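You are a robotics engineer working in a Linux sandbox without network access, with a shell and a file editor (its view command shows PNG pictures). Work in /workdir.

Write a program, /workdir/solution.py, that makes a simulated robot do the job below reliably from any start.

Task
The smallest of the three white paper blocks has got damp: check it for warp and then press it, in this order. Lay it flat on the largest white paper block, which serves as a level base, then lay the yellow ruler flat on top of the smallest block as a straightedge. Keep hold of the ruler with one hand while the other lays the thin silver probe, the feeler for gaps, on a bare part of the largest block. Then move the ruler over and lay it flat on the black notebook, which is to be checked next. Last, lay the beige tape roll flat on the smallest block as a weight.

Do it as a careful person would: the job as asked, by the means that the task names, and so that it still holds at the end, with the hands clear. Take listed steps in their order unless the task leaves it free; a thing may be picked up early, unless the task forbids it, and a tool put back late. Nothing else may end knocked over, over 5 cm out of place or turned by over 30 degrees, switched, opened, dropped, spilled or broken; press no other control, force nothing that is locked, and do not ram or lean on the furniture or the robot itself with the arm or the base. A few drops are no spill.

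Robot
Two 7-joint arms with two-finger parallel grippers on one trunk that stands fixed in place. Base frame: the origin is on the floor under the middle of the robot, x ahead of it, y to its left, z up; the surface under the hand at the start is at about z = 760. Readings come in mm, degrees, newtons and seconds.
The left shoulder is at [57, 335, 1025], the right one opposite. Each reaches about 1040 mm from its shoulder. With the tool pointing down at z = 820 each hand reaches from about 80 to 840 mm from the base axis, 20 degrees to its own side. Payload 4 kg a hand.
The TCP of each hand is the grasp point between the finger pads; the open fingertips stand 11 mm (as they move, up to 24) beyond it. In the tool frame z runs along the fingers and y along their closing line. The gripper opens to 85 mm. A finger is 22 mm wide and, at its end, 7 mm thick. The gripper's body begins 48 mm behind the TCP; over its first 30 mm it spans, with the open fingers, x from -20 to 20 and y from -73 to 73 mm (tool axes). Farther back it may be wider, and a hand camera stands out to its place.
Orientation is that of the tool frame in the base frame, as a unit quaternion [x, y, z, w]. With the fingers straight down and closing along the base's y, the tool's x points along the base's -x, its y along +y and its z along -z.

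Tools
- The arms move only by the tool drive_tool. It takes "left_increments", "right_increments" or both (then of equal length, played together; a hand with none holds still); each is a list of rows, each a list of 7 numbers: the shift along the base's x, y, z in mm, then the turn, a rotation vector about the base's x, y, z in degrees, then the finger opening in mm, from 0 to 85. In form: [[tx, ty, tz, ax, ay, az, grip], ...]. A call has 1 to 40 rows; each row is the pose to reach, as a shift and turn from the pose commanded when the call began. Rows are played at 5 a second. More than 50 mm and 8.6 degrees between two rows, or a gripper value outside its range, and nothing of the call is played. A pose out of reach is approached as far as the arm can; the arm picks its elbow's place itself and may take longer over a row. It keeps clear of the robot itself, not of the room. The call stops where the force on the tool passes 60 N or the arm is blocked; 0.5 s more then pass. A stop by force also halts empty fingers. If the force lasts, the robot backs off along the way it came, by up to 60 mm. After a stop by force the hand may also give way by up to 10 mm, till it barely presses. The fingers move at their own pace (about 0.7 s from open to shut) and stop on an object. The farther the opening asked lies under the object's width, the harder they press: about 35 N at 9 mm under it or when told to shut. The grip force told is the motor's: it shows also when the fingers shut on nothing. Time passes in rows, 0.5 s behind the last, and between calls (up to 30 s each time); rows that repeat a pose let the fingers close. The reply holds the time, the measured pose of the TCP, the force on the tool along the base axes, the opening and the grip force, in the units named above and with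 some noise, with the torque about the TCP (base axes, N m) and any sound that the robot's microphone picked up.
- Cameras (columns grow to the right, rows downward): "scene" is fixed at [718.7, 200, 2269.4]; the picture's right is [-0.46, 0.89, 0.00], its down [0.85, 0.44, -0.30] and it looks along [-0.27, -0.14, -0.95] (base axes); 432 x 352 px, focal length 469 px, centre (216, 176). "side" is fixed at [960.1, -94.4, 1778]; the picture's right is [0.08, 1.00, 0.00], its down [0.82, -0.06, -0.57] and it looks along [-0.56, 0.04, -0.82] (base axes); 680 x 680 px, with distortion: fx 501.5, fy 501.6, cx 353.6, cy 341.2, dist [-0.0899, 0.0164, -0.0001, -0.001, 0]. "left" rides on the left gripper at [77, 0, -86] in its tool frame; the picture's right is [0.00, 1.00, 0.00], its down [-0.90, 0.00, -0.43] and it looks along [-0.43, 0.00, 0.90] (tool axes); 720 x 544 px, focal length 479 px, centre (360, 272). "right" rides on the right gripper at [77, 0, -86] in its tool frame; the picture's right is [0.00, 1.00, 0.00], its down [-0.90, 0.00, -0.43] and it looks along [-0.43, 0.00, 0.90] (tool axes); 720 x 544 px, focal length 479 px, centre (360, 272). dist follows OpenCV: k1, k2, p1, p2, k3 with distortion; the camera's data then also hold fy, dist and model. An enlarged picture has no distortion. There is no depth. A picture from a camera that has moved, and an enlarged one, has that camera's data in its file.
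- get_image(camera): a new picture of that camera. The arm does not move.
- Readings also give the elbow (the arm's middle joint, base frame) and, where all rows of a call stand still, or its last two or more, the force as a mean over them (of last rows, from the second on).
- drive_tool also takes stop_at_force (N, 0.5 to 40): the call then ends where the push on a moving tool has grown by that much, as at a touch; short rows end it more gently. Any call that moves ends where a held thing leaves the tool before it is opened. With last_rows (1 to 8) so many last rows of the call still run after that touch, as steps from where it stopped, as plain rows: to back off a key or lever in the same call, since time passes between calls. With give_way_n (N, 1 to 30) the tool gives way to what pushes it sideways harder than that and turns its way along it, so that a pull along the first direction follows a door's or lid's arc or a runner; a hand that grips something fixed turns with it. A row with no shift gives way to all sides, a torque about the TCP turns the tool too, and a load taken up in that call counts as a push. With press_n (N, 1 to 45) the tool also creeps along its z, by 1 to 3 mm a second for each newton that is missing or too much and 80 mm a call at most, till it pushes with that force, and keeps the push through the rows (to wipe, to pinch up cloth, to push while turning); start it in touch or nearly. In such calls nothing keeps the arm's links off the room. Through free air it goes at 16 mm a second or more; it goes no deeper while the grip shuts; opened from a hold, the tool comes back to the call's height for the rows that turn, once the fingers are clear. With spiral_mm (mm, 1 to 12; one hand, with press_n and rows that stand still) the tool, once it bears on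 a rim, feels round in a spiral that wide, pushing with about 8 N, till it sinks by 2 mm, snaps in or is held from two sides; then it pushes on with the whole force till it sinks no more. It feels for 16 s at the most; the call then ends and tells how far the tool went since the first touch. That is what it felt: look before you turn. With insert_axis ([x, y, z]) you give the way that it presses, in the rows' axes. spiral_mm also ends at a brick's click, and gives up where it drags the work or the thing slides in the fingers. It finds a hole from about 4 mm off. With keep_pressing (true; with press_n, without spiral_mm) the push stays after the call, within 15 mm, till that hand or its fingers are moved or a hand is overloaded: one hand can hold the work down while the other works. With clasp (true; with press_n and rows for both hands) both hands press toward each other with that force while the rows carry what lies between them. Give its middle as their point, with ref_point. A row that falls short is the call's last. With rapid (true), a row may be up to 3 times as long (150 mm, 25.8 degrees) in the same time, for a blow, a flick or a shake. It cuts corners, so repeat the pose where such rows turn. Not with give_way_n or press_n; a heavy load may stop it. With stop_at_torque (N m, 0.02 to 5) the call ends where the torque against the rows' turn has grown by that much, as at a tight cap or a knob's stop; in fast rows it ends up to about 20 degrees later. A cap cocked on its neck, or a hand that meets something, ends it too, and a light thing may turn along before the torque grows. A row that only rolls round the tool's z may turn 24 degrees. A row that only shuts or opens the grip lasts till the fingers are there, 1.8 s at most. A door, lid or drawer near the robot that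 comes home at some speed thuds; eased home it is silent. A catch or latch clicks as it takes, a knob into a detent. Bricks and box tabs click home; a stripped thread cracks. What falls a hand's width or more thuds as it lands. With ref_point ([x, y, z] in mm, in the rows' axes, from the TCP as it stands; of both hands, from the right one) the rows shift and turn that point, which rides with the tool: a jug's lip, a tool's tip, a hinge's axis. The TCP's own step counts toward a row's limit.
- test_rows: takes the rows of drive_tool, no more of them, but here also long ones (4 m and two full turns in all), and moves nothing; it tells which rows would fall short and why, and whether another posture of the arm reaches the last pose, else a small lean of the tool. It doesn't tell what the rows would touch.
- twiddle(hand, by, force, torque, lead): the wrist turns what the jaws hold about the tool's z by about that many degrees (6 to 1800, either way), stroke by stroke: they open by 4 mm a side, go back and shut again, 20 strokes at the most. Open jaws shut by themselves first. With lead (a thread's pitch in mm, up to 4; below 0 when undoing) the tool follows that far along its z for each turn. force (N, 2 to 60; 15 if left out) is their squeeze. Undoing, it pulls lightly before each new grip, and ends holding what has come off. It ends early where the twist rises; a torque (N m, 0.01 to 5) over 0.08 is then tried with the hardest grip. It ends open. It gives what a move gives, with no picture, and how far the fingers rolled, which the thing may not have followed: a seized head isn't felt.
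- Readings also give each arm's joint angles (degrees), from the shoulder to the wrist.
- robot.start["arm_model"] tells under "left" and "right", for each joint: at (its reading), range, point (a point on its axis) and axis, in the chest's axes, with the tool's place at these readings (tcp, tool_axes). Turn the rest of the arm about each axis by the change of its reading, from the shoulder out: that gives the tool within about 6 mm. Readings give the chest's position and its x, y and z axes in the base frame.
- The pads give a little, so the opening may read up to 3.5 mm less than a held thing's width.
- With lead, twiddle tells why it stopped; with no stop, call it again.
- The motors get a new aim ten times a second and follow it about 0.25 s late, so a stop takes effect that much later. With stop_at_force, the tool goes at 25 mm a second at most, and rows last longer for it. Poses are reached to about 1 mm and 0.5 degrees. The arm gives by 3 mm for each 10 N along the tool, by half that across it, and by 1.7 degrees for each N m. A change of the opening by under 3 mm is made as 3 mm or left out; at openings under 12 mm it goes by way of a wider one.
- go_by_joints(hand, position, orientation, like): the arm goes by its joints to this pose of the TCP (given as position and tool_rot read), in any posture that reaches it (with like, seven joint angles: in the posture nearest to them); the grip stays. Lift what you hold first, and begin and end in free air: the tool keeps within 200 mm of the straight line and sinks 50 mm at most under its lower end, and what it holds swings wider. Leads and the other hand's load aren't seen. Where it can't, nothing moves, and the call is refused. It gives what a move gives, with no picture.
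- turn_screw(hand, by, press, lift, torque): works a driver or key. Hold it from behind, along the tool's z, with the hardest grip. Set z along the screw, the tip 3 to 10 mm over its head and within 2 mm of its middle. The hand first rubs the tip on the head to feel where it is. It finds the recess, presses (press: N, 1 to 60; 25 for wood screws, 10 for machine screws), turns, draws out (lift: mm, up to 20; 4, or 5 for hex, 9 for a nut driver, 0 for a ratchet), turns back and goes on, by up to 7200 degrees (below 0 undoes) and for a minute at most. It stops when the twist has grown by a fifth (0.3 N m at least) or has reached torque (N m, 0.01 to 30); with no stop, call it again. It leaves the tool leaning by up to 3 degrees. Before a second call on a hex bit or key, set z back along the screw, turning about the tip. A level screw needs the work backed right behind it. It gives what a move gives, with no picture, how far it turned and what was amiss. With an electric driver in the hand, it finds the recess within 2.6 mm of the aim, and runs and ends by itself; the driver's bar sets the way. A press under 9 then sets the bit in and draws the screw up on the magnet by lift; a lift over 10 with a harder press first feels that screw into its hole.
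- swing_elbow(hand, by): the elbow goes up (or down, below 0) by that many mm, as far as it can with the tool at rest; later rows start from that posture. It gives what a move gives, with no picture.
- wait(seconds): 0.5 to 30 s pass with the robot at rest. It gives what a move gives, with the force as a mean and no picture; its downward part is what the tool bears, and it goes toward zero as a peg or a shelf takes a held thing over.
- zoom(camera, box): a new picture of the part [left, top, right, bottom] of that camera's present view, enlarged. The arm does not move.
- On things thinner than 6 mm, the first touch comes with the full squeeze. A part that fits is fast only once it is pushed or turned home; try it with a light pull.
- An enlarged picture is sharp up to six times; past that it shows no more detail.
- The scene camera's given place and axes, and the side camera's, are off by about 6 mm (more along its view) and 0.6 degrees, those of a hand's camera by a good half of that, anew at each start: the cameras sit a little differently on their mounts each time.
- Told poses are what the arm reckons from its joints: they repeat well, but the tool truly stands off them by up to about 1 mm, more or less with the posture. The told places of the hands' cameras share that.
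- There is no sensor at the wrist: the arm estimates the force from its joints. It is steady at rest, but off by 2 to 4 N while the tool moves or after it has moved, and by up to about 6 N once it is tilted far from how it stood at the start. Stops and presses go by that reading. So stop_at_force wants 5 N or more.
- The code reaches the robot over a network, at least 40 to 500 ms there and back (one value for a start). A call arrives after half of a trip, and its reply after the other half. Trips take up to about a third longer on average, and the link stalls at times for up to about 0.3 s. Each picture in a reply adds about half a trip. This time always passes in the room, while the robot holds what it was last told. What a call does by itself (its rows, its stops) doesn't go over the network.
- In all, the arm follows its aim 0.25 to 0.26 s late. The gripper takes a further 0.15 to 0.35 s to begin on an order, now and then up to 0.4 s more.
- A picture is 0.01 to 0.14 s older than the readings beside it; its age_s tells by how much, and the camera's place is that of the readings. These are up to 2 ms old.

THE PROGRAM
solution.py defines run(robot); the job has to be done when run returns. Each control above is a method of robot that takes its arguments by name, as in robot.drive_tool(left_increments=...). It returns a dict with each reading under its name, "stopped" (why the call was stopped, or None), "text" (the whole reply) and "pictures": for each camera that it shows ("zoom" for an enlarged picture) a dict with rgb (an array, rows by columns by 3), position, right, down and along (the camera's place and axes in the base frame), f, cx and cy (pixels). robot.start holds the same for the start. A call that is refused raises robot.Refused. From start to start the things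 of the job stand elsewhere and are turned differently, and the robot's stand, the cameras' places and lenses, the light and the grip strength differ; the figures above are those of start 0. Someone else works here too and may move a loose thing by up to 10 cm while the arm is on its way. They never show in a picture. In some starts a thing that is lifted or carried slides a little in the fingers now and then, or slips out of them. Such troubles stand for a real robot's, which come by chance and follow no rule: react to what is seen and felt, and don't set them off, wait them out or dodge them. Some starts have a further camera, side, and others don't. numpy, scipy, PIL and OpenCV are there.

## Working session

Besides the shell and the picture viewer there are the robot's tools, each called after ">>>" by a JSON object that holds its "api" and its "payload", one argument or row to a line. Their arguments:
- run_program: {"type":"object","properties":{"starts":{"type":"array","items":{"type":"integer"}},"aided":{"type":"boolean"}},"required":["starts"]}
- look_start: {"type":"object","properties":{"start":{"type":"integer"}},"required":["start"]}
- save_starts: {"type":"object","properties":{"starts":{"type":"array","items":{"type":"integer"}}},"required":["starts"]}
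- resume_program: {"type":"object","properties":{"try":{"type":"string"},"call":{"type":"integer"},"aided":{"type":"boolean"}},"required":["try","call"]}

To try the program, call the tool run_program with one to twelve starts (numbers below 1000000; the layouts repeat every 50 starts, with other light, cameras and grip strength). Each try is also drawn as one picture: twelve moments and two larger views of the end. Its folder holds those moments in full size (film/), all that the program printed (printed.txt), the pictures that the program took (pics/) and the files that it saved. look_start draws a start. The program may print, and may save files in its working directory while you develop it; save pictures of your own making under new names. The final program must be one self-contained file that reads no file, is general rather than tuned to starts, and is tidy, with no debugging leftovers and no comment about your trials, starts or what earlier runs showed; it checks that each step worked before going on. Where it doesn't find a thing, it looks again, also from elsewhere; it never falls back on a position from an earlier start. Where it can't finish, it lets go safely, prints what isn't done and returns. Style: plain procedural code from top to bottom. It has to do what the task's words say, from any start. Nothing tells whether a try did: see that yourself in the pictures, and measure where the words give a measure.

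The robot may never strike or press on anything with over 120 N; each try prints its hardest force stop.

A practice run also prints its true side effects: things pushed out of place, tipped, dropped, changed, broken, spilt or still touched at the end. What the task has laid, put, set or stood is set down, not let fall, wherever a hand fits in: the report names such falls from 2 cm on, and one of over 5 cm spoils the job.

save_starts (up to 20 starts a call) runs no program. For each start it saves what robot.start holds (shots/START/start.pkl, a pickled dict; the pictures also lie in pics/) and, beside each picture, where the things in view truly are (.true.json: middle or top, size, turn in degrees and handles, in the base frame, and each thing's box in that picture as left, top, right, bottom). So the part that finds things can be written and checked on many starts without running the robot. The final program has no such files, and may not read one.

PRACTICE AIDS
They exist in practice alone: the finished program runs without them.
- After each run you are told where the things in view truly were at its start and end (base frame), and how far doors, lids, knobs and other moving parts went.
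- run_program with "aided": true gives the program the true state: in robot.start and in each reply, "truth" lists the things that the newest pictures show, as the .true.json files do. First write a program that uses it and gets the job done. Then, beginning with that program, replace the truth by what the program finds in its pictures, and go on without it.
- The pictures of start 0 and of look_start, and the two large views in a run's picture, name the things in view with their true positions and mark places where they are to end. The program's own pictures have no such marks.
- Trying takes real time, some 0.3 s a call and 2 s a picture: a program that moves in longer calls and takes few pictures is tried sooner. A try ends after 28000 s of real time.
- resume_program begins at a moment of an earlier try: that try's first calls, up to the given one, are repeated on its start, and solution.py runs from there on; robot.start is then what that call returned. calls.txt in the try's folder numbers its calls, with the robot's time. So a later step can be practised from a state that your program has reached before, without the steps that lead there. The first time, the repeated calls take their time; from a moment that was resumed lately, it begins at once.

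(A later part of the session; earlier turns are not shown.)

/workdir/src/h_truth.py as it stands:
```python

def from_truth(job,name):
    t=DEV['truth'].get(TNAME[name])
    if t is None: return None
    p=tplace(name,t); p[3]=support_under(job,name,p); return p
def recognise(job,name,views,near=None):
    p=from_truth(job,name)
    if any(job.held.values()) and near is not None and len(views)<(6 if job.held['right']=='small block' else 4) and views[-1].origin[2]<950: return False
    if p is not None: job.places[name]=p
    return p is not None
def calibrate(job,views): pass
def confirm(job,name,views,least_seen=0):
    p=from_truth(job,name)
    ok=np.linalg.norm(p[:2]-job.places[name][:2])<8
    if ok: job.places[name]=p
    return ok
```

```bash
cd /workdir; cat src/c_find.py
```

```text
# ------------------------------------------------------- recognising things

def disc(view, radius):
    """A round kernel that has about this radius on the table."""
    width = 2 * max(1, int(radius * view.focal / (view.origin[2] - TABLE))) + 1
    return cv2.getStructuringElement(cv2.MORPH_ELLIPSE, (width, width))


def thin_ridges(job, view):
    """Narrow streaks: those lighter than their ground, and on the paper of a block the darker ones too."""
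    darkest = view.rgb.min(axis=-1)
    shade, narrow = np.log(darkest + 8.0), disc(view, 4.5)
    lighter = shade - np.log(cv2.medianBlur(darkest.astype(np.uint8), len(disc(view, 11.0))) + 8.5)
    streaks = np.maximum(cv2.morphologyEx(shade, cv2.MORPH_TOPHAT, narrow), cv2.morphologyEx(shade, cv2.MORPH_BLACKHAT, narrow))
    streaks = cv2.morphologyEx(cv2.morphologyEx(streaks, cv2.MORPH_CLOSE, narrow), cv2.MORPH_TOPHAT, disc(view, 7.0))
    paper = np.zeros_like(darkest)
    for block in {"large block", "small block"} & set(job.places):
        cover(paper, view, solid(block, job.places[block], grow=-5.0)[4:], 1.0)
    return 6.0 * np.tanh(np.maximum(lighter / 1.5, streaks * paper / 0.12))


def likeness(job, view, name):
    """A picture that is high on the named thing and drops at its rim. One unit is a faint edge."""
    kind = name.split()[-1]
    if kind not in view.likeness:
        red, green, blue = np.moveaxis(view.rgb, -1, 0)
        darkest, brightest = view.rgb.min(axis=-1), view.rgb.max(axis=-1)
        if kind == "block":
            value = darkest / 2.5
        elif kind == "ruler":
            value = ((red + green) / 2 - blue) / 20.0
        elif kind == "tape":
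            value = 30.0 * (red - blue) / (red + blue + 30.0)
        elif kind == "notebook":
            value = 5.0 * ramp((brightest - darkest) / (brightest + 12.0), 0.42, 0.15) * ramp(brightest, 150.0, 100.0)
            value = cv2.morphologyEx(value, cv2.MORPH_OPEN, disc(view, 2.5))
        else:
            value = thin_ridges(job, view)
        view.likeness[kind] = value.astype(np.float32)
    return view.likeness[kind]


def hide_rim(mask, view, name, place, outside, inside):
    """Take a band along a thing's rim, with its side faces, out of a mask."""
    rest = np.ones_like(mask)
    cover(rest, view, solid(name, place, grow=outside), 0.0)
    cover(rest, view, solid(name, place, grow=-inside)[4:], 1.0)
    mask *= rest


def telling(job, view, name, z):
    """The parts of a picture in which other known things neither hide nor mimic a thing lying at height z."""
    clear = view.clear.copy()
    if name == "small block" and z > TABLE + 5.0:
        hide_rim(clear, view, "large block", job.places["large block"], 15.0, 2.5)
    if name == "probe" and z > TABLE + 5.0 and "small block" in job.places:
        hide_rim(clear, view, "small block", job.places["small block"], 4.0, 5.0)
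    for other, place in job.places.items():
        if name in RESTS_ON[other] and place[3] > z + 2.0 and other not in job.held.values():
            cover(clear, view, solid(other, place, grow=1.0), 0.0)
    return clear


def rim(name):
    """Points round a thing's outline and their outward normals, in its own axes."""
    u, v = SIZE[name][0] / 2, SIZE[name][1] / 2
    if name == "tape":
        normals = heading(np.arange(0.0, 360.0, 6.0)).T
        return np.vstack([u * normals, (u - TAPE_WALL) * normals[::2]]), np.vstack([normals, -normals[::2]])
    lines = []
    for side in (-1, 1):
        if name == "probe":
            lines += [((4 - u, side * v), (u - 12, side * v), (0, side)),
                      ((u + 6, side), (u + NEEDLE - 5, side), (0, side)), ((-u, -1), (-u, 1), (-1, 0))]
        else:
            lines += [((6 - u, side * v), (u - 6, side * v), (0, side)), ((side * u, 6 - v), (side * u, v - 6), (side, 0))]
    points = [np.linspace(start, end, int(np.linalg.norm(np.subtract(end, start)) / 5) + 2) for start, end, _ in lines]
    normals = [np.tile(line[2], (len(part), 1)) for line, part in zip(lines, points)]
    return np.vstack(points), np.vstack(normals).astype(float)


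def outline_height(name):
    return SIZE[name][2] / (1 if name.endswith("block") else 2)


def find_edges(job, view, name, place, reach):
    """Look across each point of the rim for the edge that lies within reach of it."""
    own_points, own_normals = rim(name)
    points, normals = to_base(place, own_points), to_base(place, own_normals) - place[:2]
    z = np.full(len(points), place[3] + outline_height(name))
    if name in ("tape", "ruler", "notebook"):
        z = place[3] + SIZE[name][2] * (np.sum(normals * (view.origin[:2] - points), axis=1) < 0.0)
    offsets = np.arange(-reach - 2.0, reach + 2.1, 0.5)
    lattice = (points[:, None, None] + offsets[:, None, None] * normals[:, None, None]
               + np.linspace(-4.0, 4.0, 7)[:, None] * (normals @ [[0, 1], [-1, 0]])[:, None, None])
    pixels = project(view, at_height(lattice, z[:, None, None])).reshape(len(points), -1, 2)
    profile = sample(likeness(job, view, name), pixels).reshape(lattice.shape[:3]).mean(axis=2)
    drop = (profile[:, :-4] + profile[:, 1:-3] - profile[:, 3:-1] - profile[:, 4:])[:, 1:-1] / 2
    offsets = offsets[3:-3]
    appeal = np.log1p(np.maximum(drop, 0.0)) * np.exp(-0.5 * (offsets / reach) ** 2)
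    peak = np.pad((drop[:, 1:-1] > drop[:, :-2]) & (drop[:, 1:-1] >= drop[:, 2:]), ((0, 0), (1, 1)))
    best = np.clip(np.argmax(appeal * peak, axis=1), 1, len(offsets) - 2)
    before, top, after = (drop[np.arange(len(points)), best + step] for step in (-1, 0, 1))
    offset = offsets[best] + np.clip(0.25 * (after - before) / np.maximum(2 * top - before - after, 1e-6), -0.3, 0.3)
    shown = sample(telling(job, view, name, place[3]), pixels).min(axis=1) > 0.99
    found = shown & (top > 0.8) & peak.any(axis=1)
    return SimpleNamespace(view=view, shown=shown, found=found, offset=offset, z=z[found],
                           pixels=project(view, at_height(points + offset[:, None] * normals, z))[found],
                           points=own_points[found], normals=own_normals[found])


def misfit(edges, place):
    """How far each edge that was found lies outside the rim of a thing at this place."""
    seen = to_thing(place, unproject(edges.view, edges.pixels, edges.z))
    return np.sum((seen - edges.points) * edges.normals, axis=1)


def fit_place(job, name, views, guess, reaches=(8.0, 4.0, 3.0)):
    """Settle a guess on the edges in the views, and tell how well they bear it out.

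    seen is the share of the rim that is in view, agree the share of that on which an edge lies,
    worst the same for the poorest side, and pinned whether edges fix the thing along both its axes.
    """
    place, leeway = np.array(guess, float), np.array([30.0, 30.0, 20.0, 1.8])
    for reach in reaches:
        place[3] = support_under(job, name, place)
        edges = [find_edges(job, view, name, place, reach) for view in views]

        def residuals(change):
            moved, swell = place + [*change[:3], 0.0], change[3]
            return np.concatenate([misfit(part, moved) - swell for part in edges] + [0.3 * change[:3], [swell] * 3])

        change = least_squares(residuals, np.zeros(4), bounds=(-leeway, leeway), loss="cauchy", f_scale=reach / 4, max_nfev=30).x
        place[:3] += change[:3] * [1.0, 1.0, name != "tape"]
    slack, normals = SLACK.get(name, 1.8), rim(name)[1]
    edges = [find_edges(job, view, name, place, slack + 3.0) for view in views]
    shown = sum(part.shown * 1.0 for part in edges)
    strays = change[3] + patch(-CAMERA_PLAY, CAMERA_PLAY, -CAMERA_PLAY, CAMERA_PLAY, step=1.0) @ normals.T
    agree = sum(max(part.found / (1.0 + ((part.offset - strays) / slack) ** 4), key=np.sum) for part in edges)
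    sides = [side for side in (normals @ heading(np.arange(0, 360, 90)) > 0.7).T if shown[side].sum() >= 4]
    return SimpleNamespace(place=place, seen=np.mean(shown > 0), agree=agree.sum() / max(shown.sum(), 1.0),
                           worst=min([1.0] + [agree[side].sum() / shown[side].sum() for side in sides]),
                           pinned=(np.minimum(agree, 1.0) @ normals ** 2).min() > 5.0)


def contrast(image, shown, blur):
    """Where an image stands above or under its surroundings, from -1 to 1."""
    around = cv2.GaussianBlur(image * shown, (0, 0), blur) / (cv2.GaussianBlur(shown, (0, 0), blur) + 1e-6)
    return np.tanh(image - around) * shown


def template(name, angle, cell, blur):
    """The contrast that the thing alone would give, turned by angle."""
    length, width, _ = SIZE[name]
    turned = np.array([0.0, 0.0, angle])
    size = cell * np.ceil(np.abs(to_base(turned, footprint(name))).max(axis=0) / cell + 2 * blur)
    u, v = np.moveaxis(to_thing(turned, grid((-size[0], size[0] + 0.1, -size[1], size[1] + 0.1), cell)), -1, 0)
    outside = np.maximum(np.abs(u) - length / 2, np.abs(v) - width / 2)
    if name == "tape":
        outside = np.abs(np.hypot(u, v) - (width - TAPE_WALL) / 2) - TAPE_WALL / 2
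    if name == "probe":
        outside = np.minimum(outside, np.maximum(np.abs(u - (length + NEEDLE) / 2) - NEEDLE / 2, np.abs(v) - 1.0))
    inside = ramp(outside, cell / 2, -cell / 2).astype(np.float32)
    return inside - cv2.GaussianBlur(inside, (0, 0), blur)


def likely_places(job, name, views, cell, count, near=None, turned=True):
    """The places, near a point or anywhere, where the views laid flat on the desk look most like the thing."""
    span = SIZE[name][0] / 2 + STRAY + 55.0
    box = MAP_BOX if near is None else (near[0] - span, near[0] + span, near[1] - span, near[1] + span)
    cells, blur = grid(box, cell), 2.5
    z = job.places[name][3] if name in job.places else TABLE
    pixels = [project(view, at_height(cells, z + outline_height(name))) for view in views]
    shown = [(sample(telling(job, view, name, z), part) > 0.99).astype(np.float32) for view, part in zip(views, pixels)]
    picture = sum(contrast(sample(likeness(job, view, name), part), mask, blur) for view, part, mask in zip(views, pixels, shown))
    picture, seen = picture / np.maximum(sum(shown), 1.0), np.minimum(sum(shown), 1.0)
    angles = (0.0, {"tape": 1.0, "probe": 360.0}.get(name, 180.0)) if turned else job.places[name][2] + [-12.0, 12.0]
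    best, best_angle = np.full((2, *cells.shape[:2]), -1.0)
    for angle in np.arange(*angles, 250.0 * cell / max(SIZE[name][0], 140.0)):
        kernel = template(name, angle, cell, blur)
        weight = cv2.filter2D(seen, -1, np.abs(kernel), borderType=cv2.BORDER_CONSTANT) + 0.4 * np.abs(kernel).sum()
        score = cv2.filter2D(picture, -1, kernel, borderType=cv2.BORDER_CONSTANT) / weight
        best_angle[score > best] = angle
        best = np.maximum(best, score)
    best[sample(job.mat, map_cells(cells)) == 0] = -1.0
    if near is not None:
        best[np.linalg.norm(cells - near, axis=-1) > STRAY] = -1.0
    places = []
    for _ in range(count):
        top = np.unravel_index(np.argmax(best), best.shape)
        places.append(np.array([*cells[top], best_angle[top], z]))
        best[np.linalg.norm(cells - cells[top], axis=-1) < 20.0] = -1.0
    return places


def convincing(job, name, fit):
    """Whether enough of the rim agrees. Less is asked where edges are faint, after false alarms,
    and of a thing that has slipped from the hand and may lie askew.
    """
    faint = name == "tape" or (name in ("small block", "probe") and fit.place[3] > TABLE)
    bar = max(0.45, (0.62 if faint else 0.8) - 0.12 * job.leniency[name])
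    return fit.agree > bar and fit.worst > bar - 0.58


def recognise(job, name, views, near=None, in_part=False):
    """Search the views for a thing, near a point or all over the desk, and note its place.

    With in_part a corner of it is enough, provided that it has hardly turned.
    """
    guesses = likely_places(job, name, views, 1.5 if name == "probe" else 2.5, 8, near, turned=not in_part)
    fits = [fit_place(job, name, views, guess) for guess in guesses]
    fit = max(fits, key=lambda fit: fit.agree ** 2 * min(fit.seen, 0.8))
    job.hunch[name] = fit.place[:2]
    known = job.places.get(name)
    unmoved = known is not None and np.linalg.norm(fit.place[:2] - known[:2]) < 6.0
    job.leniency[name] += unmoved and fit.seen > 0.1
    enough = fit.pinned if in_part else fit.seen > (0.35 if name in FLAT and known is not None else 0.75)
    if enough and convincing(job, name, fit):
        job.places[name] = fit.place
        return True
    return False


def confirm(job, name, views, least_seen=0.0):
    """Whether the views, which may show only part of a thing, bear out its place. Refines that place."""
    fit = fit_place(job, name, views, job.places[name])
    if fit.seen < least_seen or not convincing(job, name, fit):
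        return False
    job.places[name] = fit.place
    return True


def sightings(job, name, views):
    """A thing's rough place and its edges, fitted to each view alone, in the views that show it well."""
    options = []
    for guess in likely_places(job, name, views, 4.0, 3):
        fits = [(view, fit_place(job, name, [view], guess, (14.0, 8.0, 4.0, 3.0))) for view in views]
        options.append([(view, fit) for view, fit in fits if fit.seen > 0.35 and fit.agree > 0.75])
    merits = [max([0.0] + [fit.seen * fit.agree for _, fit in option]) for option in options]
    if max(merits) < 0.7:
        return None, []
    option = options[int(np.argmax(merits))]
    return option[0][1].place, [find_edges(job, view, name, fit.place, 3.0) for view, fit in option]


def calibrate(job, views):
    """Measure how each hand's camera sits on its mount, from things that are seen from several sides."""
    seen = [sightings(job, name, views) for name in ("large block", "small block", "ruler", "tape")]
    seen = [(place, parts) for place, parts in seen if parts]
    spread = np.tile([1.5, 1.5, 1.5, 0.15, 0.15, 0.15], 2)

    def residuals(values, soften):
        job.mount["left"][:], job.mount["right"][:] = values[:6], values[6:12]
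        misfits = [soften(misfit(edges, place + [*change[:3], 0.0]) - change[3])
                   for (place, parts), change in zip(seen, values[12:].reshape(-1, 4)) for edges in parts]
        return np.concatenate(misfits + [values[:12] / spread, 0.01 * values[12:]])

    values = np.zeros(12 + 4 * len(seen))
    for soften in (np.arcsinh, np.tanh):
        values = least_squares(residuals, values, args=(soften,), max_nfev=20).x
    residuals(values, np.tanh)
```

```bash
cd /workdir; cat src/d_look.py
```

```text
# ----------------------------------------------------------------- looking

def lookout_pose(hand, point, turn=0.0, height=LOOKOUT):
    """A pose from which the hand's camera has this point of the table in the clear part of its view."""
    yaw = bearing(point - SHOULDER[hand][:2]) + SIDE[hand] * (10.0 + turn)
    pose = (at_height(point - (0.3 * height - 77.0) * heading(yaw), TABLE + height - 86.0), yaw, 0.0)
    outward = heading(bearing(pose[0][:2] - SHOULDER[hand][:2]))
    for _ in range(40):
        if not in_reach(hand, pose):
            pose[0][:2] -= 10.0 * outward * np.sign(np.linalg.norm(pose[0][:2] - SHOULDER[hand][:2]) - 300.0)
    return pose


def survey(job, hands, farther=0.0):
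    """Views of the whole near part of the desk, from the hands named."""
    views = []
    job.grip.update(dict.fromkeys(hands, OPEN))
    for x, y, height, yaw in ((380, 150, 370, -10), (470, 150, 140, 30), (480, 190, 370, 90), (380, 520, 370, 25)):
        travel(job, {hand: (np.array([x + farther, y * SIDE[hand], TABLE + height]), yaw * SIDE[hand], 0.0) for hand in hands})
        views += [take_view(job, hand) for hand in hands]
    return views


def find(job, hand, name):
    """Look for a thing from high up: where it should be, then from other sides, then all over the desk."""
    job.grip[hand] = OPEN
    last, views = job.places[name][:2] if name in job.places else job.hunch[name], []
    for shift, turn, height in ((0.0, 0.0, LOOKOUT), (0.0, 80.0, LOOKOUT), (-70.0, 30.0, 300.0), (70.0, 0.0, 300.0)):
        travel(job, {hand: lookout_pose(hand, last + [shift, 0.0], turn, height)})
        views.append(take_view(job, hand))
        if recognise(job, name, views[-1:], last) or (len(views) > 1 and recognise(job, name, views, last)):
            update_map(job, views)
            return
    hands = [other for other in SIDE if not holds(job, other)]
    views = survey(job, hands, farther=70.0)
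    if not recognise(job, name, views):
        raise RuntimeError(f"the {name} is not to be found")
    update_map(job, views)
    for other in hands:
        park(job, other)


def shift_load(job, hand, point, rise=0.0):
    """Bring the middle of the load over a point, at carrying height or somewhat above it."""
    if job.held[hand] == "small block":
        place = job.places["small block"]
        clasp_move(job, at_height(point - place[:2], CLASP_CARRY + rise - place[3]))
    else:
        tcp, yaw, lean = carry_pose(job, hand, point, job.yaw[hand])
        travel(job, {hand: (tcp + [0.0, 0.0, rise], yaw, lean)})


def find_under_load(job, hand, name):
    """Look for a thing from several places at carrying height, and from high up only if that fails."""
    hands = list(SIDE) if job.held[hand] == "small block" else [hand]
    last, views = job.places[name][:2], []
    frame = np.array([*last, job.yaw[hand]])
    for along, aside, rise in ((90, -50, 0), (90, 50, 0), (0, 80, 0), (-70, 50, 0), (-70, -50, 0), (0, -80, 0), (60, 0, 220)):
        shift_load(job, hand, to_base(frame, (along, aside)), rise)
        if not holds(job, hand):
            return
        views += [take_view(job, looking) for looking in hands]
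        if rise:
            found = recognise(job, name, views[-len(hands):], last) or recognise(job, name, views, last)
            shift_load(job, hand, last)
        else:
            found = recognise(job, name, views, last, in_part=True)
        if found:
            return
    raise RuntimeError(f"the {name} is not to be found")


def still_there(job, name, *hands):
    """Take a close look from where the hands stand: is the thing where it was?"""
    return confirm(job, name, [take_view(job, hand) for hand in hands])


def locate(job, hand, *names):
    """Look down on things where they should be, the lowest first, and search for any that is not there."""
    job.grip[hand] = OPEN
    travel(job, {hand: lookout_pose(hand, np.mean([job.places[name][:2] for name in names], axis=0), height=380.0)})
    views = [take_view(job, hand)]
    for name in names:
        if not confirm(job, name, views, least_seen=0.3):
            find(job, hand, name)
```

```bash
cd /workdir; head -c 29000 src/e_job.py
```

```text
# -------------------------------------------------------- choosing the grips

def pinch(name, along, aside, opening, turn=0.0):
    """A one-handed grip: its middle and yaw in the thing's axes, and the room that the fingers need."""
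    fingers = np.vstack([patch(-12, 12, opening / 2, opening / 2 + 13), patch(-12, 12, -opening / 2 - 13, -opening / 2)])
    middle = to_base(np.array([0.0, 0.0, turn]), [along, aside])
    return SimpleNamespace(middle=middle, turn=turn, opening=opening, cost=0.0,
                           fingers=to_base(np.array([*middle, turn]), fingers))


def grips_on(name):
    """All the ways to take a thing, each with a cost for being off balance or a tight fit."""
    length, width, _ = SIZE[name]
    grips = []
    if name == "small block":
        for turn, half in ((0.0, length / 2), (90.0, width / 2)):
            for aside in (0.0, -12.0, 12.0):
                grip = SimpleNamespace(middle=aside * heading(turn + 90), turn=turn, half=half, cost=abs(aside) / 4)
                fingers = np.vstack([patch(half + 4, half + 26, -12, 12), patch(-half - 26, -half - 4, -12, 12)])
                grip.fingers = to_base(np.array([*grip.middle, turn]), fingers)
                grips.append(grip)
    elif name == "tape":
        for turn in np.arange(0.0, 360.0, 20.0):
            grips.append(pinch(name, 0.0, (width - TAPE_WALL) / 2, TAPE_WALL + 18.0, turn))
    else:
        ample = 9.0 if name == "probe" else 6.0
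        for along in (0.0, -12.0, 12.0, -24.0, 24.0):
            for play, aside in ((ample, 0.0), (5.0, 0.0), (4.0, 0.0), (4.0, -1.5), (4.0, 1.5)):
                grips.append(pinch(name, along, aside, width + 2 * play))
                grips[-1].cost = abs(along) / 8 + (ample - play) / 2 + abs(aside) / 2
    return grips


def pinch_pose(hand, place, grip, z):
    point = to_base(place, grip.middle)
    return at_height(point, z + tip_length(grip.opening)), easy_yaw(hand, point, place[2] + grip.turn), 0.0


def clasp_poses(middle, line, half, z):
    """Both shut hands leaning in on a block, their tips half its span from its middle and at height z."""
    poses = {}
    for hand, side in SIDE.items():
        yaw, lean = line - 90.0, -side * CLASP_LEAN
        inner, outer = attitude(yaw, lean).apply([[0.0, -7.0 * side, 24.0], [0.0, 7.0 * side, 24.0]])
        poses[hand] = (at_height(middle + side * half * heading(line) - inner[:2], z - outer[2]), yaw, lean)
    return poses


def clasp_line(place, grip):
    """The direction from the right hand to the left one."""
    return 105.0 + wrap(place[2] + grip.turn - 105.0, 180.0)


def grip_merit(job, hand, name, place, grip, room):
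    """Room for the fingers less the grip's cost; under zero the grip is of no use."""
    free = clearance(room, to_base(place, grip.fingers))
    cost = grip.cost
    if name == "small block":
        line = clasp_line(place, grip)
        poses = clasp_poses(to_base(place, grip.middle), line, grip.half + 12.0, place[3])
        if not 45.0 < line < 150.0 or not all(in_reach(side, pose) for side, pose in poses.items()):
            return -100.0
        cost += abs(line - 100.0) / 15
    else:
        pose = pinch_pose(hand, place, grip, HOVER)
        if not in_reach(hand, pose):
            return -100.0
        if name == "tape":
            cost += abs(wrap(bearing(pose[0][:2] - place[:2]) + 130.0)) / 30
    return 20.0 + min(free, 8.0) - cost if free >= 1.0 else free - 1.0 - cost / 10


def best_grip(job, hand, name, place, room):
    grips = grips_on(name)
    merits = [grip_merit(job, hand, name, place, grip, room) for grip in grips]
    return max(merits), grips[int(np.argmax(merits))]


def slide_free(job, hand, name, room):
    """Press a thing that is hemmed in with the shut fingertips, and slide it to where it can be taken."""
    place = job.places[name]
    length, width, _ = SIZE[name]
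    body = to_base(place, patch(-length / 2, length / 2, -width / 2, width / 2, step=6.0))
    least = min(2.0, clearance(room, body) - 1.0)
    choices = []
    for way in heading(place[2] + np.arange(0.0, 360.0, 30.0)).T:
        for distance in (8.0, 16.0, 24.0, 36.0, 48.0, 64.0):
            shifted = place + [*(distance * way), 0.0, 0.0]
            if clearance(room, body + distance * way) < least or clearance(job.mat, to_base(shifted, patch(-15, 15, -15, 15))) == 0:
                break
            choices.append((best_grip(job, hand, name, shifted, room)[0] - distance / 10, *(distance * way)))
    if not choices or max(choices)[0] < 0.0:
        return False
    shift = np.array(max(choices)[1:])
    job.grip[hand] = 0.0
    above = (at_height(place[:2], HOVER + tip_length(0.0)), easy_yaw(hand, place, place[2] + 90.0), 0.0)
    if travel(job, {hand: above}) and still_there(job, name, hand):
        if abs(touch_down(job, hand, top_of(job, name)) - top_of(job, name)) < 3.0:
            shares = [0.0, 0.0, 0.0, *np.linspace(0.0, 1.0, int(np.linalg.norm(shift) / 4) + 2)]
            drive(job, {hand: [[*(share * shift), 0, 0, 0, 0, 0] for share in shares]}, press_n=8.0)
            job.places[name] = place + [*shift, 0.0, 0.0]
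        move(job, {hand: at_level(job, hand, HOVER)}, step=15.0)
    return True


def choose_grip(job, hand, name):
    """The best grip on a thing, after sliding it clear of its neighbours if need be."""
    for slides_left in (2, 1, 0):
        room = room_around(job, name, job.places[name][3])
        merit, grip = best_grip(job, hand, name, job.places[name], room)
        if merit > 0.0 or name == "tape" or not slides_left or not slide_free(job, hand, name, room):
            break
        find(job, hand, name)
    if merit <= -100.0:
        raise RuntimeError(f"the {name} is out of reach")
    return grip


# ------------------------------------------------------ carrying in one hand

def shut_on(job, hand, name, surface):
    """Shut the fingers on a thing; on a thin one with their tips bearing lightly on the surface beside it."""
    level = surface + {"tape": 4.0, "probe": -1.0, "ruler": -3.0}[name]
    drive(job, {hand: [[0, 0, level + tip_length(grip_width(name)) - position(job, hand)[2], 0, 0, 0, job.grip[hand]]]})
    set_grip(job, hand, max(0.0, grip_width(name) - 12.0))
    take_load(job, hand, name)
    seat = job.seat[hand]
    seat[3] = surface - tip_height(job, hand)
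    if name == "tape":
        seat[:2] = 0.0, np.sign(seat[1]) * (SIZE[name][1] - TAPE_WALL) / 2
    else:
        seat[1:3] = 0.0, 180.0 * np.round(seat[2] / 180.0)


def try_pinch(job, hand, name, grip):
    """Come down round a thing, feel for the surface, see that it is between the fingers, and lift it."""
    job.grip[hand] = grip.opening
    if not (travel(job, {hand: pinch_pose(hand, job.places[name], grip, HOVER)}) and still_there(job, name, hand)):
        return False
    place = job.places[name]
    if not move(job, {hand: pinch_pose(hand, place, grip, max(CARRY, top_of(job, name) + 15.0))}, step=15.0):
        return False
    surface = touch_down(job, hand, place[3])
    if surface > place[3] + 2.5:
        print(f"The fingers met something beside the {name}.")
        return False
    if not still_there(job, name, hand):
        return False
    shut_on(job, hand, name, surface)
    if holds(job, hand):
        move(job, {hand: at_level(job, hand, CARRY - job.seat[hand][3])}, step=8.0)
    return holds(job, hand) == name


def pick_up(job, hand, name):
    """Take a thing in one hand. It is sought anew if it has fallen, and after each miss."""
    for misses in range(TRIES):
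        if misses or job.leniency[name]:
            find(job, hand, name)
        if try_pinch(job, hand, name, choose_grip(job, hand, name)):
            return
        job.grip[hand] = max(job.grip[hand], grip_width(name) + 8.0)
        move(job, {hand: at_level(job, hand, max(HOVER, tip_height(job, hand)))}, step=15.0)
    raise RuntimeError(f"the {name} could not be picked up")


def carry_pose(job, hand, point, yaw, lean=0.0):
    """The pose that carries the middle of the hand's load over a point."""
    seat = job.seat[hand]
    tips = at_height(point - to_base(np.array([0.0, 0.0, yaw]), seat[:2]), CARRY - seat[3])
    return tips - attitude(yaw, lean).apply([0.0, 0.0, tip_length(gap(job, hand))]), yaw, lean


def lay_on(job, hand, base, plan):
    """Carry the load to where plan says on the base and lower it till it rests, keeping the grip.

    False if either hand lost its load on the way.
    """
    loads = list(job.held.values())
    for _ in range(TRIES):
        arrived = travel(job, {hand: plan(job)})
        if [holds(job, other) for other in SIDE] != loads:
            return False
        if still_there(job, base, hand):
            expected = top_of(job, base) - job.seat[hand][3]
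            sag = 14.0 if job.held[hand] == "tape" else 5.0
            if arrived and travel(job, {hand: plan(job)}) and -5.0 < touch_down(job, hand, expected) - expected < sag:
                if holds(job, hand) and still_there(job, base, hand):
                    return True
            elif holds(job, hand):
                print(f"The {job.held[hand]} did not come to rest on the {base}.")
        if [holds(job, other) for other in SIDE] != loads:
            return False
        find_under_load(job, hand, base)
        if not holds(job, hand):
            return False
    raise RuntimeError(f"the {job.held[hand]} could not be laid on the {base}")


# ---------------------------------------------------------- where things go

def probe_spot(job, way):
    return job.places["large block"][:2] + (SIZE["large block"][0] / 2 - 32.0) * heading(way)


def small_block_goal(job, grip):
    """Place for the small block: square on the large one, at the end that leaves the other to the right hand."""
    large = job.places["large block"]
    axis = 80.0 + wrap(large[2] - 80.0, 180.0)
    if not in_reach("right", (at_height(probe_spot(job, axis + 180.0), CARRY), 0.0, 0.0)):
        axis += 180.0
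    line = 92.0 + wrap(axis - 92.0, 90.0)
    lengthwise = abs(wrap(line - grip.turn - axis, 180.0)) < 45.0
    return np.array([*(large[:2] + (40.0 if lengthwise else 50.0) * heading(axis)), line - grip.turn])


def bare_end(job):
    """The direction from the small block to the roomier end of the large one."""
    large = job.places["large block"]
    return large[2] + (180.0 if to_thing(large, job.places["small block"][:2])[0] > 0.0 else 0.0)


def ruler_on_block(job):
    way = bare_end(job)
    point = job.places["small block"][:2] - 6.0 * heading(way)
    return carry_pose(job, "left", point, easy_yaw("left", point, way + 90.0))


def probe_on_block(job):
    """Across the large block's bare end, with the right hand leaning away from the left one."""
    way = bare_end(job)
    point = probe_spot(job, way)
    yaw = easy_yaw("right", point, way + 90.0)
    point = point - NEEDLE / 2 * heading(yaw + job.seat["right"][2])
    poses = [carry_pose(job, "right", point, yaw, lean * np.sign(wrap(yaw - way))) for lean in (10.0, 5.0, 0.0)]
    return next((pose for pose in poses if in_reach("right", pose)), poses[-1])


def ruler_on_notebook(job):
    """Along the notebook, off its spiral, and with the ends clear of the things around it."""
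    notebook = job.places["notebook"]
    room = room_around(job, "notebook", top_of(job, "notebook"))
    length, width, _ = SIZE["ruler"]
    body = patch(-length / 2, length / 2, -width / 2, width / 2)
    choices = []
    for turn in (0.0, -10.0, 10.0, -20.0, 20.0):
        for along in (0.0, -12.0, 12.0, -24.0, 24.0):
            place = np.array([*to_base(notebook, [along, 0.0]), notebook[2] + turn])
            choices.append((min(clearance(room, to_base(place, body)), 15.0) - abs(turn) / 4 - abs(along) / 4, *place))
    point, yaw = np.array(max(choices)[1:3]), max(choices)[3]
    return carry_pose(job, "left", point, easy_yaw("left", point, yaw))


def tape_on_block(job):
    point = job.places["small block"][:2]
    return carry_pose(job, "right", point, easy_yaw("right", point, job.yaw["right"], 360.0))


# --------------------------------------------------- carrying in both hands

def clasp_move(job, shift, turn=0.0, step=10.0, settle=2):
    """Shift and turn the small block, which the hands press between them."""
    count = int(np.clip(np.ceil(max(np.linalg.norm(shift) / step, abs(turn) / 2.5)), 1, 40 - settle))
    shares = [0.5 - 0.5 * np.cos(np.pi * min(1.0, (row + 1) / count)) for row in range(count + settle)]
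    rows = [[*(share * np.asarray(shift)), 0.0, 0.0, share * turn, 0.0] for share in shares]
    middle = (position(job, "left") - position(job, "right")) / 2
    drive(job, {"left": rows, "right": rows}, clasp=True, press_n=CLASP_FORCE, ref_point=middle.tolist())


def unclasp(job):
    """Set the small block down if it is still held, ease both hands off sideways and lift them."""
    if holds(job, "right"):
        place = job.places["small block"]
        clasp_move(job, [0.0, 0.0, support_under(job, "small block", place) - place[3]], step=3.0)
        drop_load(job, "right")
    way = heading(bearing(position(job, "left") - position(job, "right")))
    steps = ((4, 0), (8, 0), (12, 1), (16, 2), (20, 4), (24, 7))
    drive(job, {hand: [[*(side * out * way), up, 0, 0, 0, 0] for out, up in steps] for hand, side in SIDE.items()})
    move(job, {hand: at_level(job, hand, HOVER) for hand in SIDE}, step=15.0)


def try_clasp(job, grip):
    """Bring the shut hands down on two sides of the small block, press it between them and lift it."""
    job.grip.update(left=0.0, right=0.0)
    place = job.places["small block"]
    if not travel(job, clasp_poses(to_base(place, grip.middle), clasp_line(place, grip), grip.half + 5.0, HOVER)):
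        return False
    if not still_there(job, "small block", "left", "right"):
        return False
    place = job.places["small block"]
    middle, line = to_base(place, grip.middle), clasp_line(place, grip)
    move(job, clasp_poses(middle, line, grip.half + 4.0, place[3] + 28.0), step=15.0)
    beside = clasp_poses(middle, line, grip.half + 4.0, place[3] + 1.5)
    for _ in range(3):
        if move(job, beside, step=3.0, stop_at_force=7.0):
            break
    if any(position(job, hand)[2] > pose[0][2] + 2.0 for hand, pose in beside.items()):
        print("A hand met something beside the small block.")
        return False
    if not still_there(job, "small block", "left", "right"):
        return False
    job.clasp_span = 2 * grip.half
    clasp_move(job, np.zeros(3), settle=14)
    take_load(job, "right", "small block")
    if holds(job, "right"):
        clasp_move(job, [0.0, 0.0, CLASP_CARRY - job.places["small block"][3]], step=4.0)
    if not holds(job, "right"):
        unclasp(job)
    return job.held["right"] is not None


def carry_to_large_block(job, grip):
    """Bring the clasped block over its place, and see that the large block is still under it."""
    seen = False
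    for _ in range(2 * TRIES):
        goal, place = small_block_goal(job, grip), job.places["small block"]
        shift, turn = goal[:2] - place[:2], wrap(goal[2] - place[2], 180.0)
        if np.linalg.norm(shift) > 4.0 or abs(turn) > 2.5:
            clasp_move(job, at_height(shift, 0.0), turn)
            seen = seen and np.linalg.norm(shift) < 20.0
        elif seen:
            return
        else:
            seen = still_there(job, "large block", "left", "right")
            if not seen:
                find_under_load(job, "right", "large block")
        if not holds(job, "right"):
            return


# ---------------------------------------------------------------- the steps

def small_block_is_laid(job):
    corners = to_base(job.places["small block"], footprint("small block"))
    along = to_thing(job.places["large block"], corners)[:, 0]
    bare = SIZE["large block"][0] / 2 - min(along.max(), -along.min())
    return depth_in(job, corners, "large block").min() > 1.0 and bare > 75.0


def probe_is_laid(job):
    points = to_base(job.places["probe"], patch(-SIZE["probe"][0] / 2, SIZE["probe"][0] / 2 + NEEDLE, 0.0, 0.0))
    return depth_in(job, points, "large block").min() > 0.0 and depth_in(job, points, "small block").max() < -6.0


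def ruler_is_laid(job):
    return depth_in(job, job.places["ruler"][:2], "notebook") > 40.0


def tape_is_laid(job):
    return depth_in(job, job.places["tape"][:2], "small block") > 35.0


def lay_small_block(job):
    """The block is wider than a gripper opens, so both hands carry it between them."""
    for _ in range(TRIES):
        if small_block_is_laid(job):
            return
        grip = choose_grip(job, "right", "small block")
        clasped = try_clasp(job, grip)
        if clasped:
            carry_to_large_block(job, grip)
            unclasp(job)
        travel(job, {hand: at_level(job, hand, HOVER) for hand in SIDE})
        park(job, "left")
        if clasped:
            locate(job, "right", "large block", "small block")
        else:
            find(job, "right", "small block")
    raise RuntimeError("the small block could not be laid on the large one")


def hold_ruler_on_block(job, regrip):
    """Lay the ruler on the small block and keep it pressed there. A ruler taken up askew is let lie flat first."""
    if not lay_on(job, "left", "small block", ruler_on_block):
        return False
    if regrip:
        drop_load(job, "left")
        set_grip(job, "left", grip_width("ruler") + 8.0)
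        surface = touch_down(job, "left", top_of(job, "small block"))
        shut_on(job, "left", "ruler", surface)
    drive(job, {"left": [[0, 0, -3.0, 0, 0, 0, job.grip["left"]]]})
    return holds(job, "left") == "ruler"


def check_for_warp(job):
    """Hold the ruler on the small block with the left hand while the right one lays the probe."""
    ruler_picks = 0
    for _ in range(TRIES):
        if not holds(job, "right"):
            park(job, "left")
            pick_up(job, "right", "probe")
        park(job, "right")
        if not holds(job, "left"):
            pick_up(job, "left", "ruler")
            ruler_picks += 1
        if not (holds(job, "right") and hold_ruler_on_block(job, regrip=ruler_picks > 1)):
            continue
        if holds(job, "right") and lay_on(job, "right", "large block", probe_on_block) and holds(job, "left"):
            let_go(job, "right", CARRY + 6.0)
            laid = holds(job, "left") and still_there(job, "probe", "right") and probe_is_laid(job)
            park(job, "right")
            if laid:
                return
        elif not holds(job, "right"):
            park(job, "right")
    raise RuntimeError("the probe could not be laid while the ruler was held")


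def move_onto(job, hand, name, base, plan, is_laid):
    """Lay a thing on a base, let go, and see that it lies there."""
    for _ in range(TRIES):
        if not holds(job, hand):
            pick_up(job, hand, name)
        if not lay_on(job, hand, base, plan):
            continue
        let_go(job, hand)
        locate(job, hand, base, name)
        if is_laid(job):
            park(job, hand)
            return
    raise RuntimeError(f"the {name} could not be laid on the {base}")


def give_up(job):
    """Set down whatever is held where it is, and take the hands away."""
    if holds(job, "right") == "small block":
        unclasp(job)
    for hand in SIDE:
        if holds(job, hand):
            touch_down(job, hand, TABLE)
            let_go(job, hand)
    for hand in SIDE:
        park(job, hand)


def run(robot):
    job = SimpleNamespace(
        robot=robot, now=robot.start, places={}, hunch={}, leniency=dict.fromkeys(SIZE, 0), seat={}, clasp_span=0.0,
        clutter=np.ones(grid(MAP_BOX, 1.0).shape[:2], np.uint8), mat=None,
        mount={hand: np.zeros(6) for hand in SIDE}, grip=dict.fromkeys(SIDE, OPEN),
        yaw=dict.fromkeys(SIDE, 0.0), held=dict.fromkeys(SIDE))
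    steps = ["lay the small block on the large one", "hold the ruler on it and lay the probe",
             "lay the ruler on the notebook", "lay the tape on the small block"]
    done = 0
    try:
        for hand in SIDE:
            if job.now[hand + "_joint angles"][6] < 0.0:
                unwind(job, hand)
        views = survey(job, list(SIDE))
        outline_desk(job, views)
        calibrate(job, views)
        missing = [name for name in SIZE if not recognise(job, name, views)]
        update_map(job, views)
        for name in missing:
            hand = "left" if job.hunch[name][1] > 0.0 else "right"
            find(job, hand, name)
            park(job, hand)

        for _ in range(3):
            done = 0
            lay_small_block(job)
            done = 1
            check_for_warp(job)
            done = 2
            move_onto(job, "left", "ruler", "notebook", ruler_on_notebook, ruler_is_laid)
            locate(job, "right", "large block", "small block", "probe")
            if small_block_is_laid(job) and probe_is_laid(job):
                break
        else:
            raise RuntimeError("the small block or the probe does not stay on the large block")
        done = 3
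        move_onto(job, "right", "tape", "small block", tape_on_block, tape_is_laid)
        print("Done.")
    except (RuntimeError, robot.Refused) as reason:
        print(f"Stopped: {reason}. Not done: {'; '.join(steps[done:])}.")
        give_up(job)
```

```bash
cd /workdir; tail -c +29001 src/e_job.py; cat src/h_log.py src/h_inject.py build.sh
```

```text
# ======== development harness ========
import pickle, sys, time, builtins, traceback
DEV={'truth':{}, 'n':0, 'views':[], 'calls':[], 'last':{}}
TNAME={'large block':'large paper block','small block':'postcard block','notebook':'notebook','ruler':'ruler','probe':'stirring probe','tape':'masking tape'}
_log=open('log.txt','w')
def log(*a):
    builtins.print(*a,file=_log,flush=True)
def print(*a):
    log('PRINT',*a); builtins.print(*a)
def tplace(name,t):
    yaw=t['yaw']+(90 if name=='notebook' else 0); c=np.array(t['centre'][:2],float)
    if name=='probe': c=c-22*heading(yaw)
    return np.array([*c,yaw,t['centre'][2]-{'large block':5,'small block':5,'notebook':6,'ruler':1.4,'probe':3.6,'tape':12.4}[name]])
def _truth(r):
    for t in r.get('truth') or []:
        if t['name'] in TNAME.values():
            o=DEV['truth'].get(t['name'])
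            if o and (np.linalg.norm(np.array(o['centre'])-t['centre'])>1.5 or abs(o['tilt']-t['tilt'])>1 or abs(wrap(o['yaw']-t['yaw']))>1.5):
                log('        >>',t['name'],t['centre'],t['yaw'],'tilt',t['tilt'])
            DEV['truth'][t['name']]=t
_drive=drive
def drive(job,rows,**o):
    s=_drive(job,rows,**o); r=job.now; DEV['n']+=1
    who=[f.name for f in traceback.extract_stack()[:-1] if f.name not in('move','travel','drive','w')][-1]
    log(f"    {DEV['n']} t{r['time']} {who}",*[f"|{h[0]} {r[h+'_position']} y{job.yaw[h]:.0f} F{r[h+'_contact_force']} g{r[h+'_finger_gap']}" +f" j{r[h+'_joint angles'][6]:.0f}" for h in rows],
        (s or '').replace('the force on the tool changed by as much as was asked','touch').split('; the commanded')[0], *[l for l in r['text'].splitlines() if any(k in l for k in ('short','sound','heard','thud'))])
    _truth(r); return s
_take=take_view
def take_view(job,hand):
    g=job.robot.get_image; box={}
    class P:
        def get_image(self,**k): box['r']=g(**k); return box['r']
    rb=job.robot; job.robot=P()
    try: v=_take(job,hand)
    finally: job.robot=rb
    DEV['n']+=1; _truth(box['r']); p=box['r']['pictures'][hand]
    who=[f.name for f in traceback.extract_stack()[:-1] if f.name not in('w','<listcomp>')][-3:]
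    rec=dict(hand=hand,pic={k:(cv2.imencode('.png',np.asarray(x))[1] if k=='rgb' else x) for k,x in p.items()},now={k:x for k,x in job.now.items() if k not in('pictures','truth','text')},
             held=dict(job.held),truth=dict(DEV['truth']),who=who,places={k:x.copy() for k,x in job.places.items()},subject=DEV.get('subject'),mount=job.mount[hand].copy())
    v.index=len(DEV['views']); DEV['views'].append(rec); log('    view',v.index,hand,who[-1],DEV.get('subject'))
    return v
_fp=fit_place; FITS=[]
def fit_place(*a):
    f=_fp(*a); FITS.append(f); return f
def _fitinfo(job,n,views,fn):
    f=max(FITS,key=lambda fit: fit.agree ** 2 * min(fit.seen, 0.8)) if FITS else None; FITS.clear()
    return '' if f is None else f'seen {f.seen:.2f} agree {f.agree:.2f} worst {f.worst:.2f} pin {int(f.pinned)} at {np.round(f.place).tolist()}'
DEV['fit']=_fitinfo
def _wrap(fn):
    f=globals()[fn]
    def w(job,*a,**k):
        names=[x for x in a if isinstance(x,str) and x in SIZE]
        if names: DEV['subject']=names[0]
        quiet=fn in('confirm','recognise','choose_grip','still_there')
        if not quiet: log(fn,*[x for x in a if isinstance(x,str)])
        if fn in('confirm','recognise'): FITS.clear()
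        before={n:p.copy() for n,p in job.places.items()}; t0=time.process_time(); r=f(job,*a,**k)
        if fn in('confirm','recognise','recognise_all'):
            for n in (names or SIZE):
                t=DEV['truth'].get(TNAME[n]); p=job.places.get(n)
                e=None if t is None or p is None else p-tplace(n,t)
                if e is not None: e[2]=0 if n=='tape' else wrap(e[2],360 if n=='probe' else 180)
                log('  ',fn,n,bool(r) if names else n in r,None if p is None else np.round(p,1).tolist(),'ERR',None if e is None else np.round(e,1).tolist(),f'cpu {time.process_time()-t0:.1f}',DEV['fit'](job,n,a[1],fn))
            DEV['calls'].append(dict(fn=fn,name=names[0],views=[v.index for v in a[1]],before=before,ok=r,args=a[2:],kw=k,truth=dict(DEV['truth'])))
        elif fn=='calibrate': pickle.dump((job.mount,job.mat),open('cal.pkl','wb')); log('   mounts',np.round(job.mount['left'],1),np.round(job.mount['right'],1),f'cpu {time.process_time()-t0:.1f}')
        elif fn=='choose_grip':
            log('   grip',names[0],'mid',np.round(r.middle,1),'turn',r.turn,'open',getattr(r,'opening',None),'free',round(float(clearance(room_around(job,names[0],job.places[names[0]][3]),to_base(job.places[names[0]],r.fingers))),1))
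        elif fn in('try_pinch','try_clasp','lay_on','slide_free'): log('  ->',fn,r)
        return r
    globals()[fn]=w
for _f in 'survey calibrate find find_under_load unwind locate still_there confirm recognise choose_grip slide_free try_pinch pick_up lay_on try_clasp move_onto give_up'.split(): _wrap(_f)
_run=run
def run(robot):
    _truth(robot.start); DEV['t0']=dict(DEV['truth'])
    try: _run(robot)
    finally:
        pickle.dump(DEV['views'],open('views.pkl','wb')); pickle.dump(DEV['calls'],open('calls.pkl','wb'))

_lay=lay_on; _seen=set()
def lay_on(job,hand,base,plan):
    key=(job.held[hand],base); rng=np.random.default_rng(int(abs(DEV['t0']['ruler']['centre'][1])*7+job.now['time']*10))
    if key not in _seen and key!=('probe','large block'):
        _seen.add(key)
        if base=='notebook': d=rng.uniform(35,100)*heading(rng.uniform(0,360))
        else:
            L=job.places['large block']; a=bare_end(job); d=rng.uniform(25,70)*heading(a+rng.uniform(-25,25))
        if base=='notebook' or rng.random()<0.6:
            job.places[base]=job.places[base]+[*d,rng.uniform(-4,4),0]; log('PRINT INJECT',key,np.round(d))
    return _lay(job,hand,base,plan)
#!/bin/bash
# build.sh truth|log|final
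cd /workdir/src
cat a_head.py b_sight.py c_find.py d_look.py e_job.py > ../solution.py
[ "$1" = truth ] && cat h_truth.py h_log.py >> ../solution.py
[ "$1" = log ] && cat h_log.py >> ../solution.py
[ "$1" = inject ] && cat h_log.py h_inject.py >> ../solution.py
python3 -m py_compile ../solution.py && wc -l ../solution.py
```

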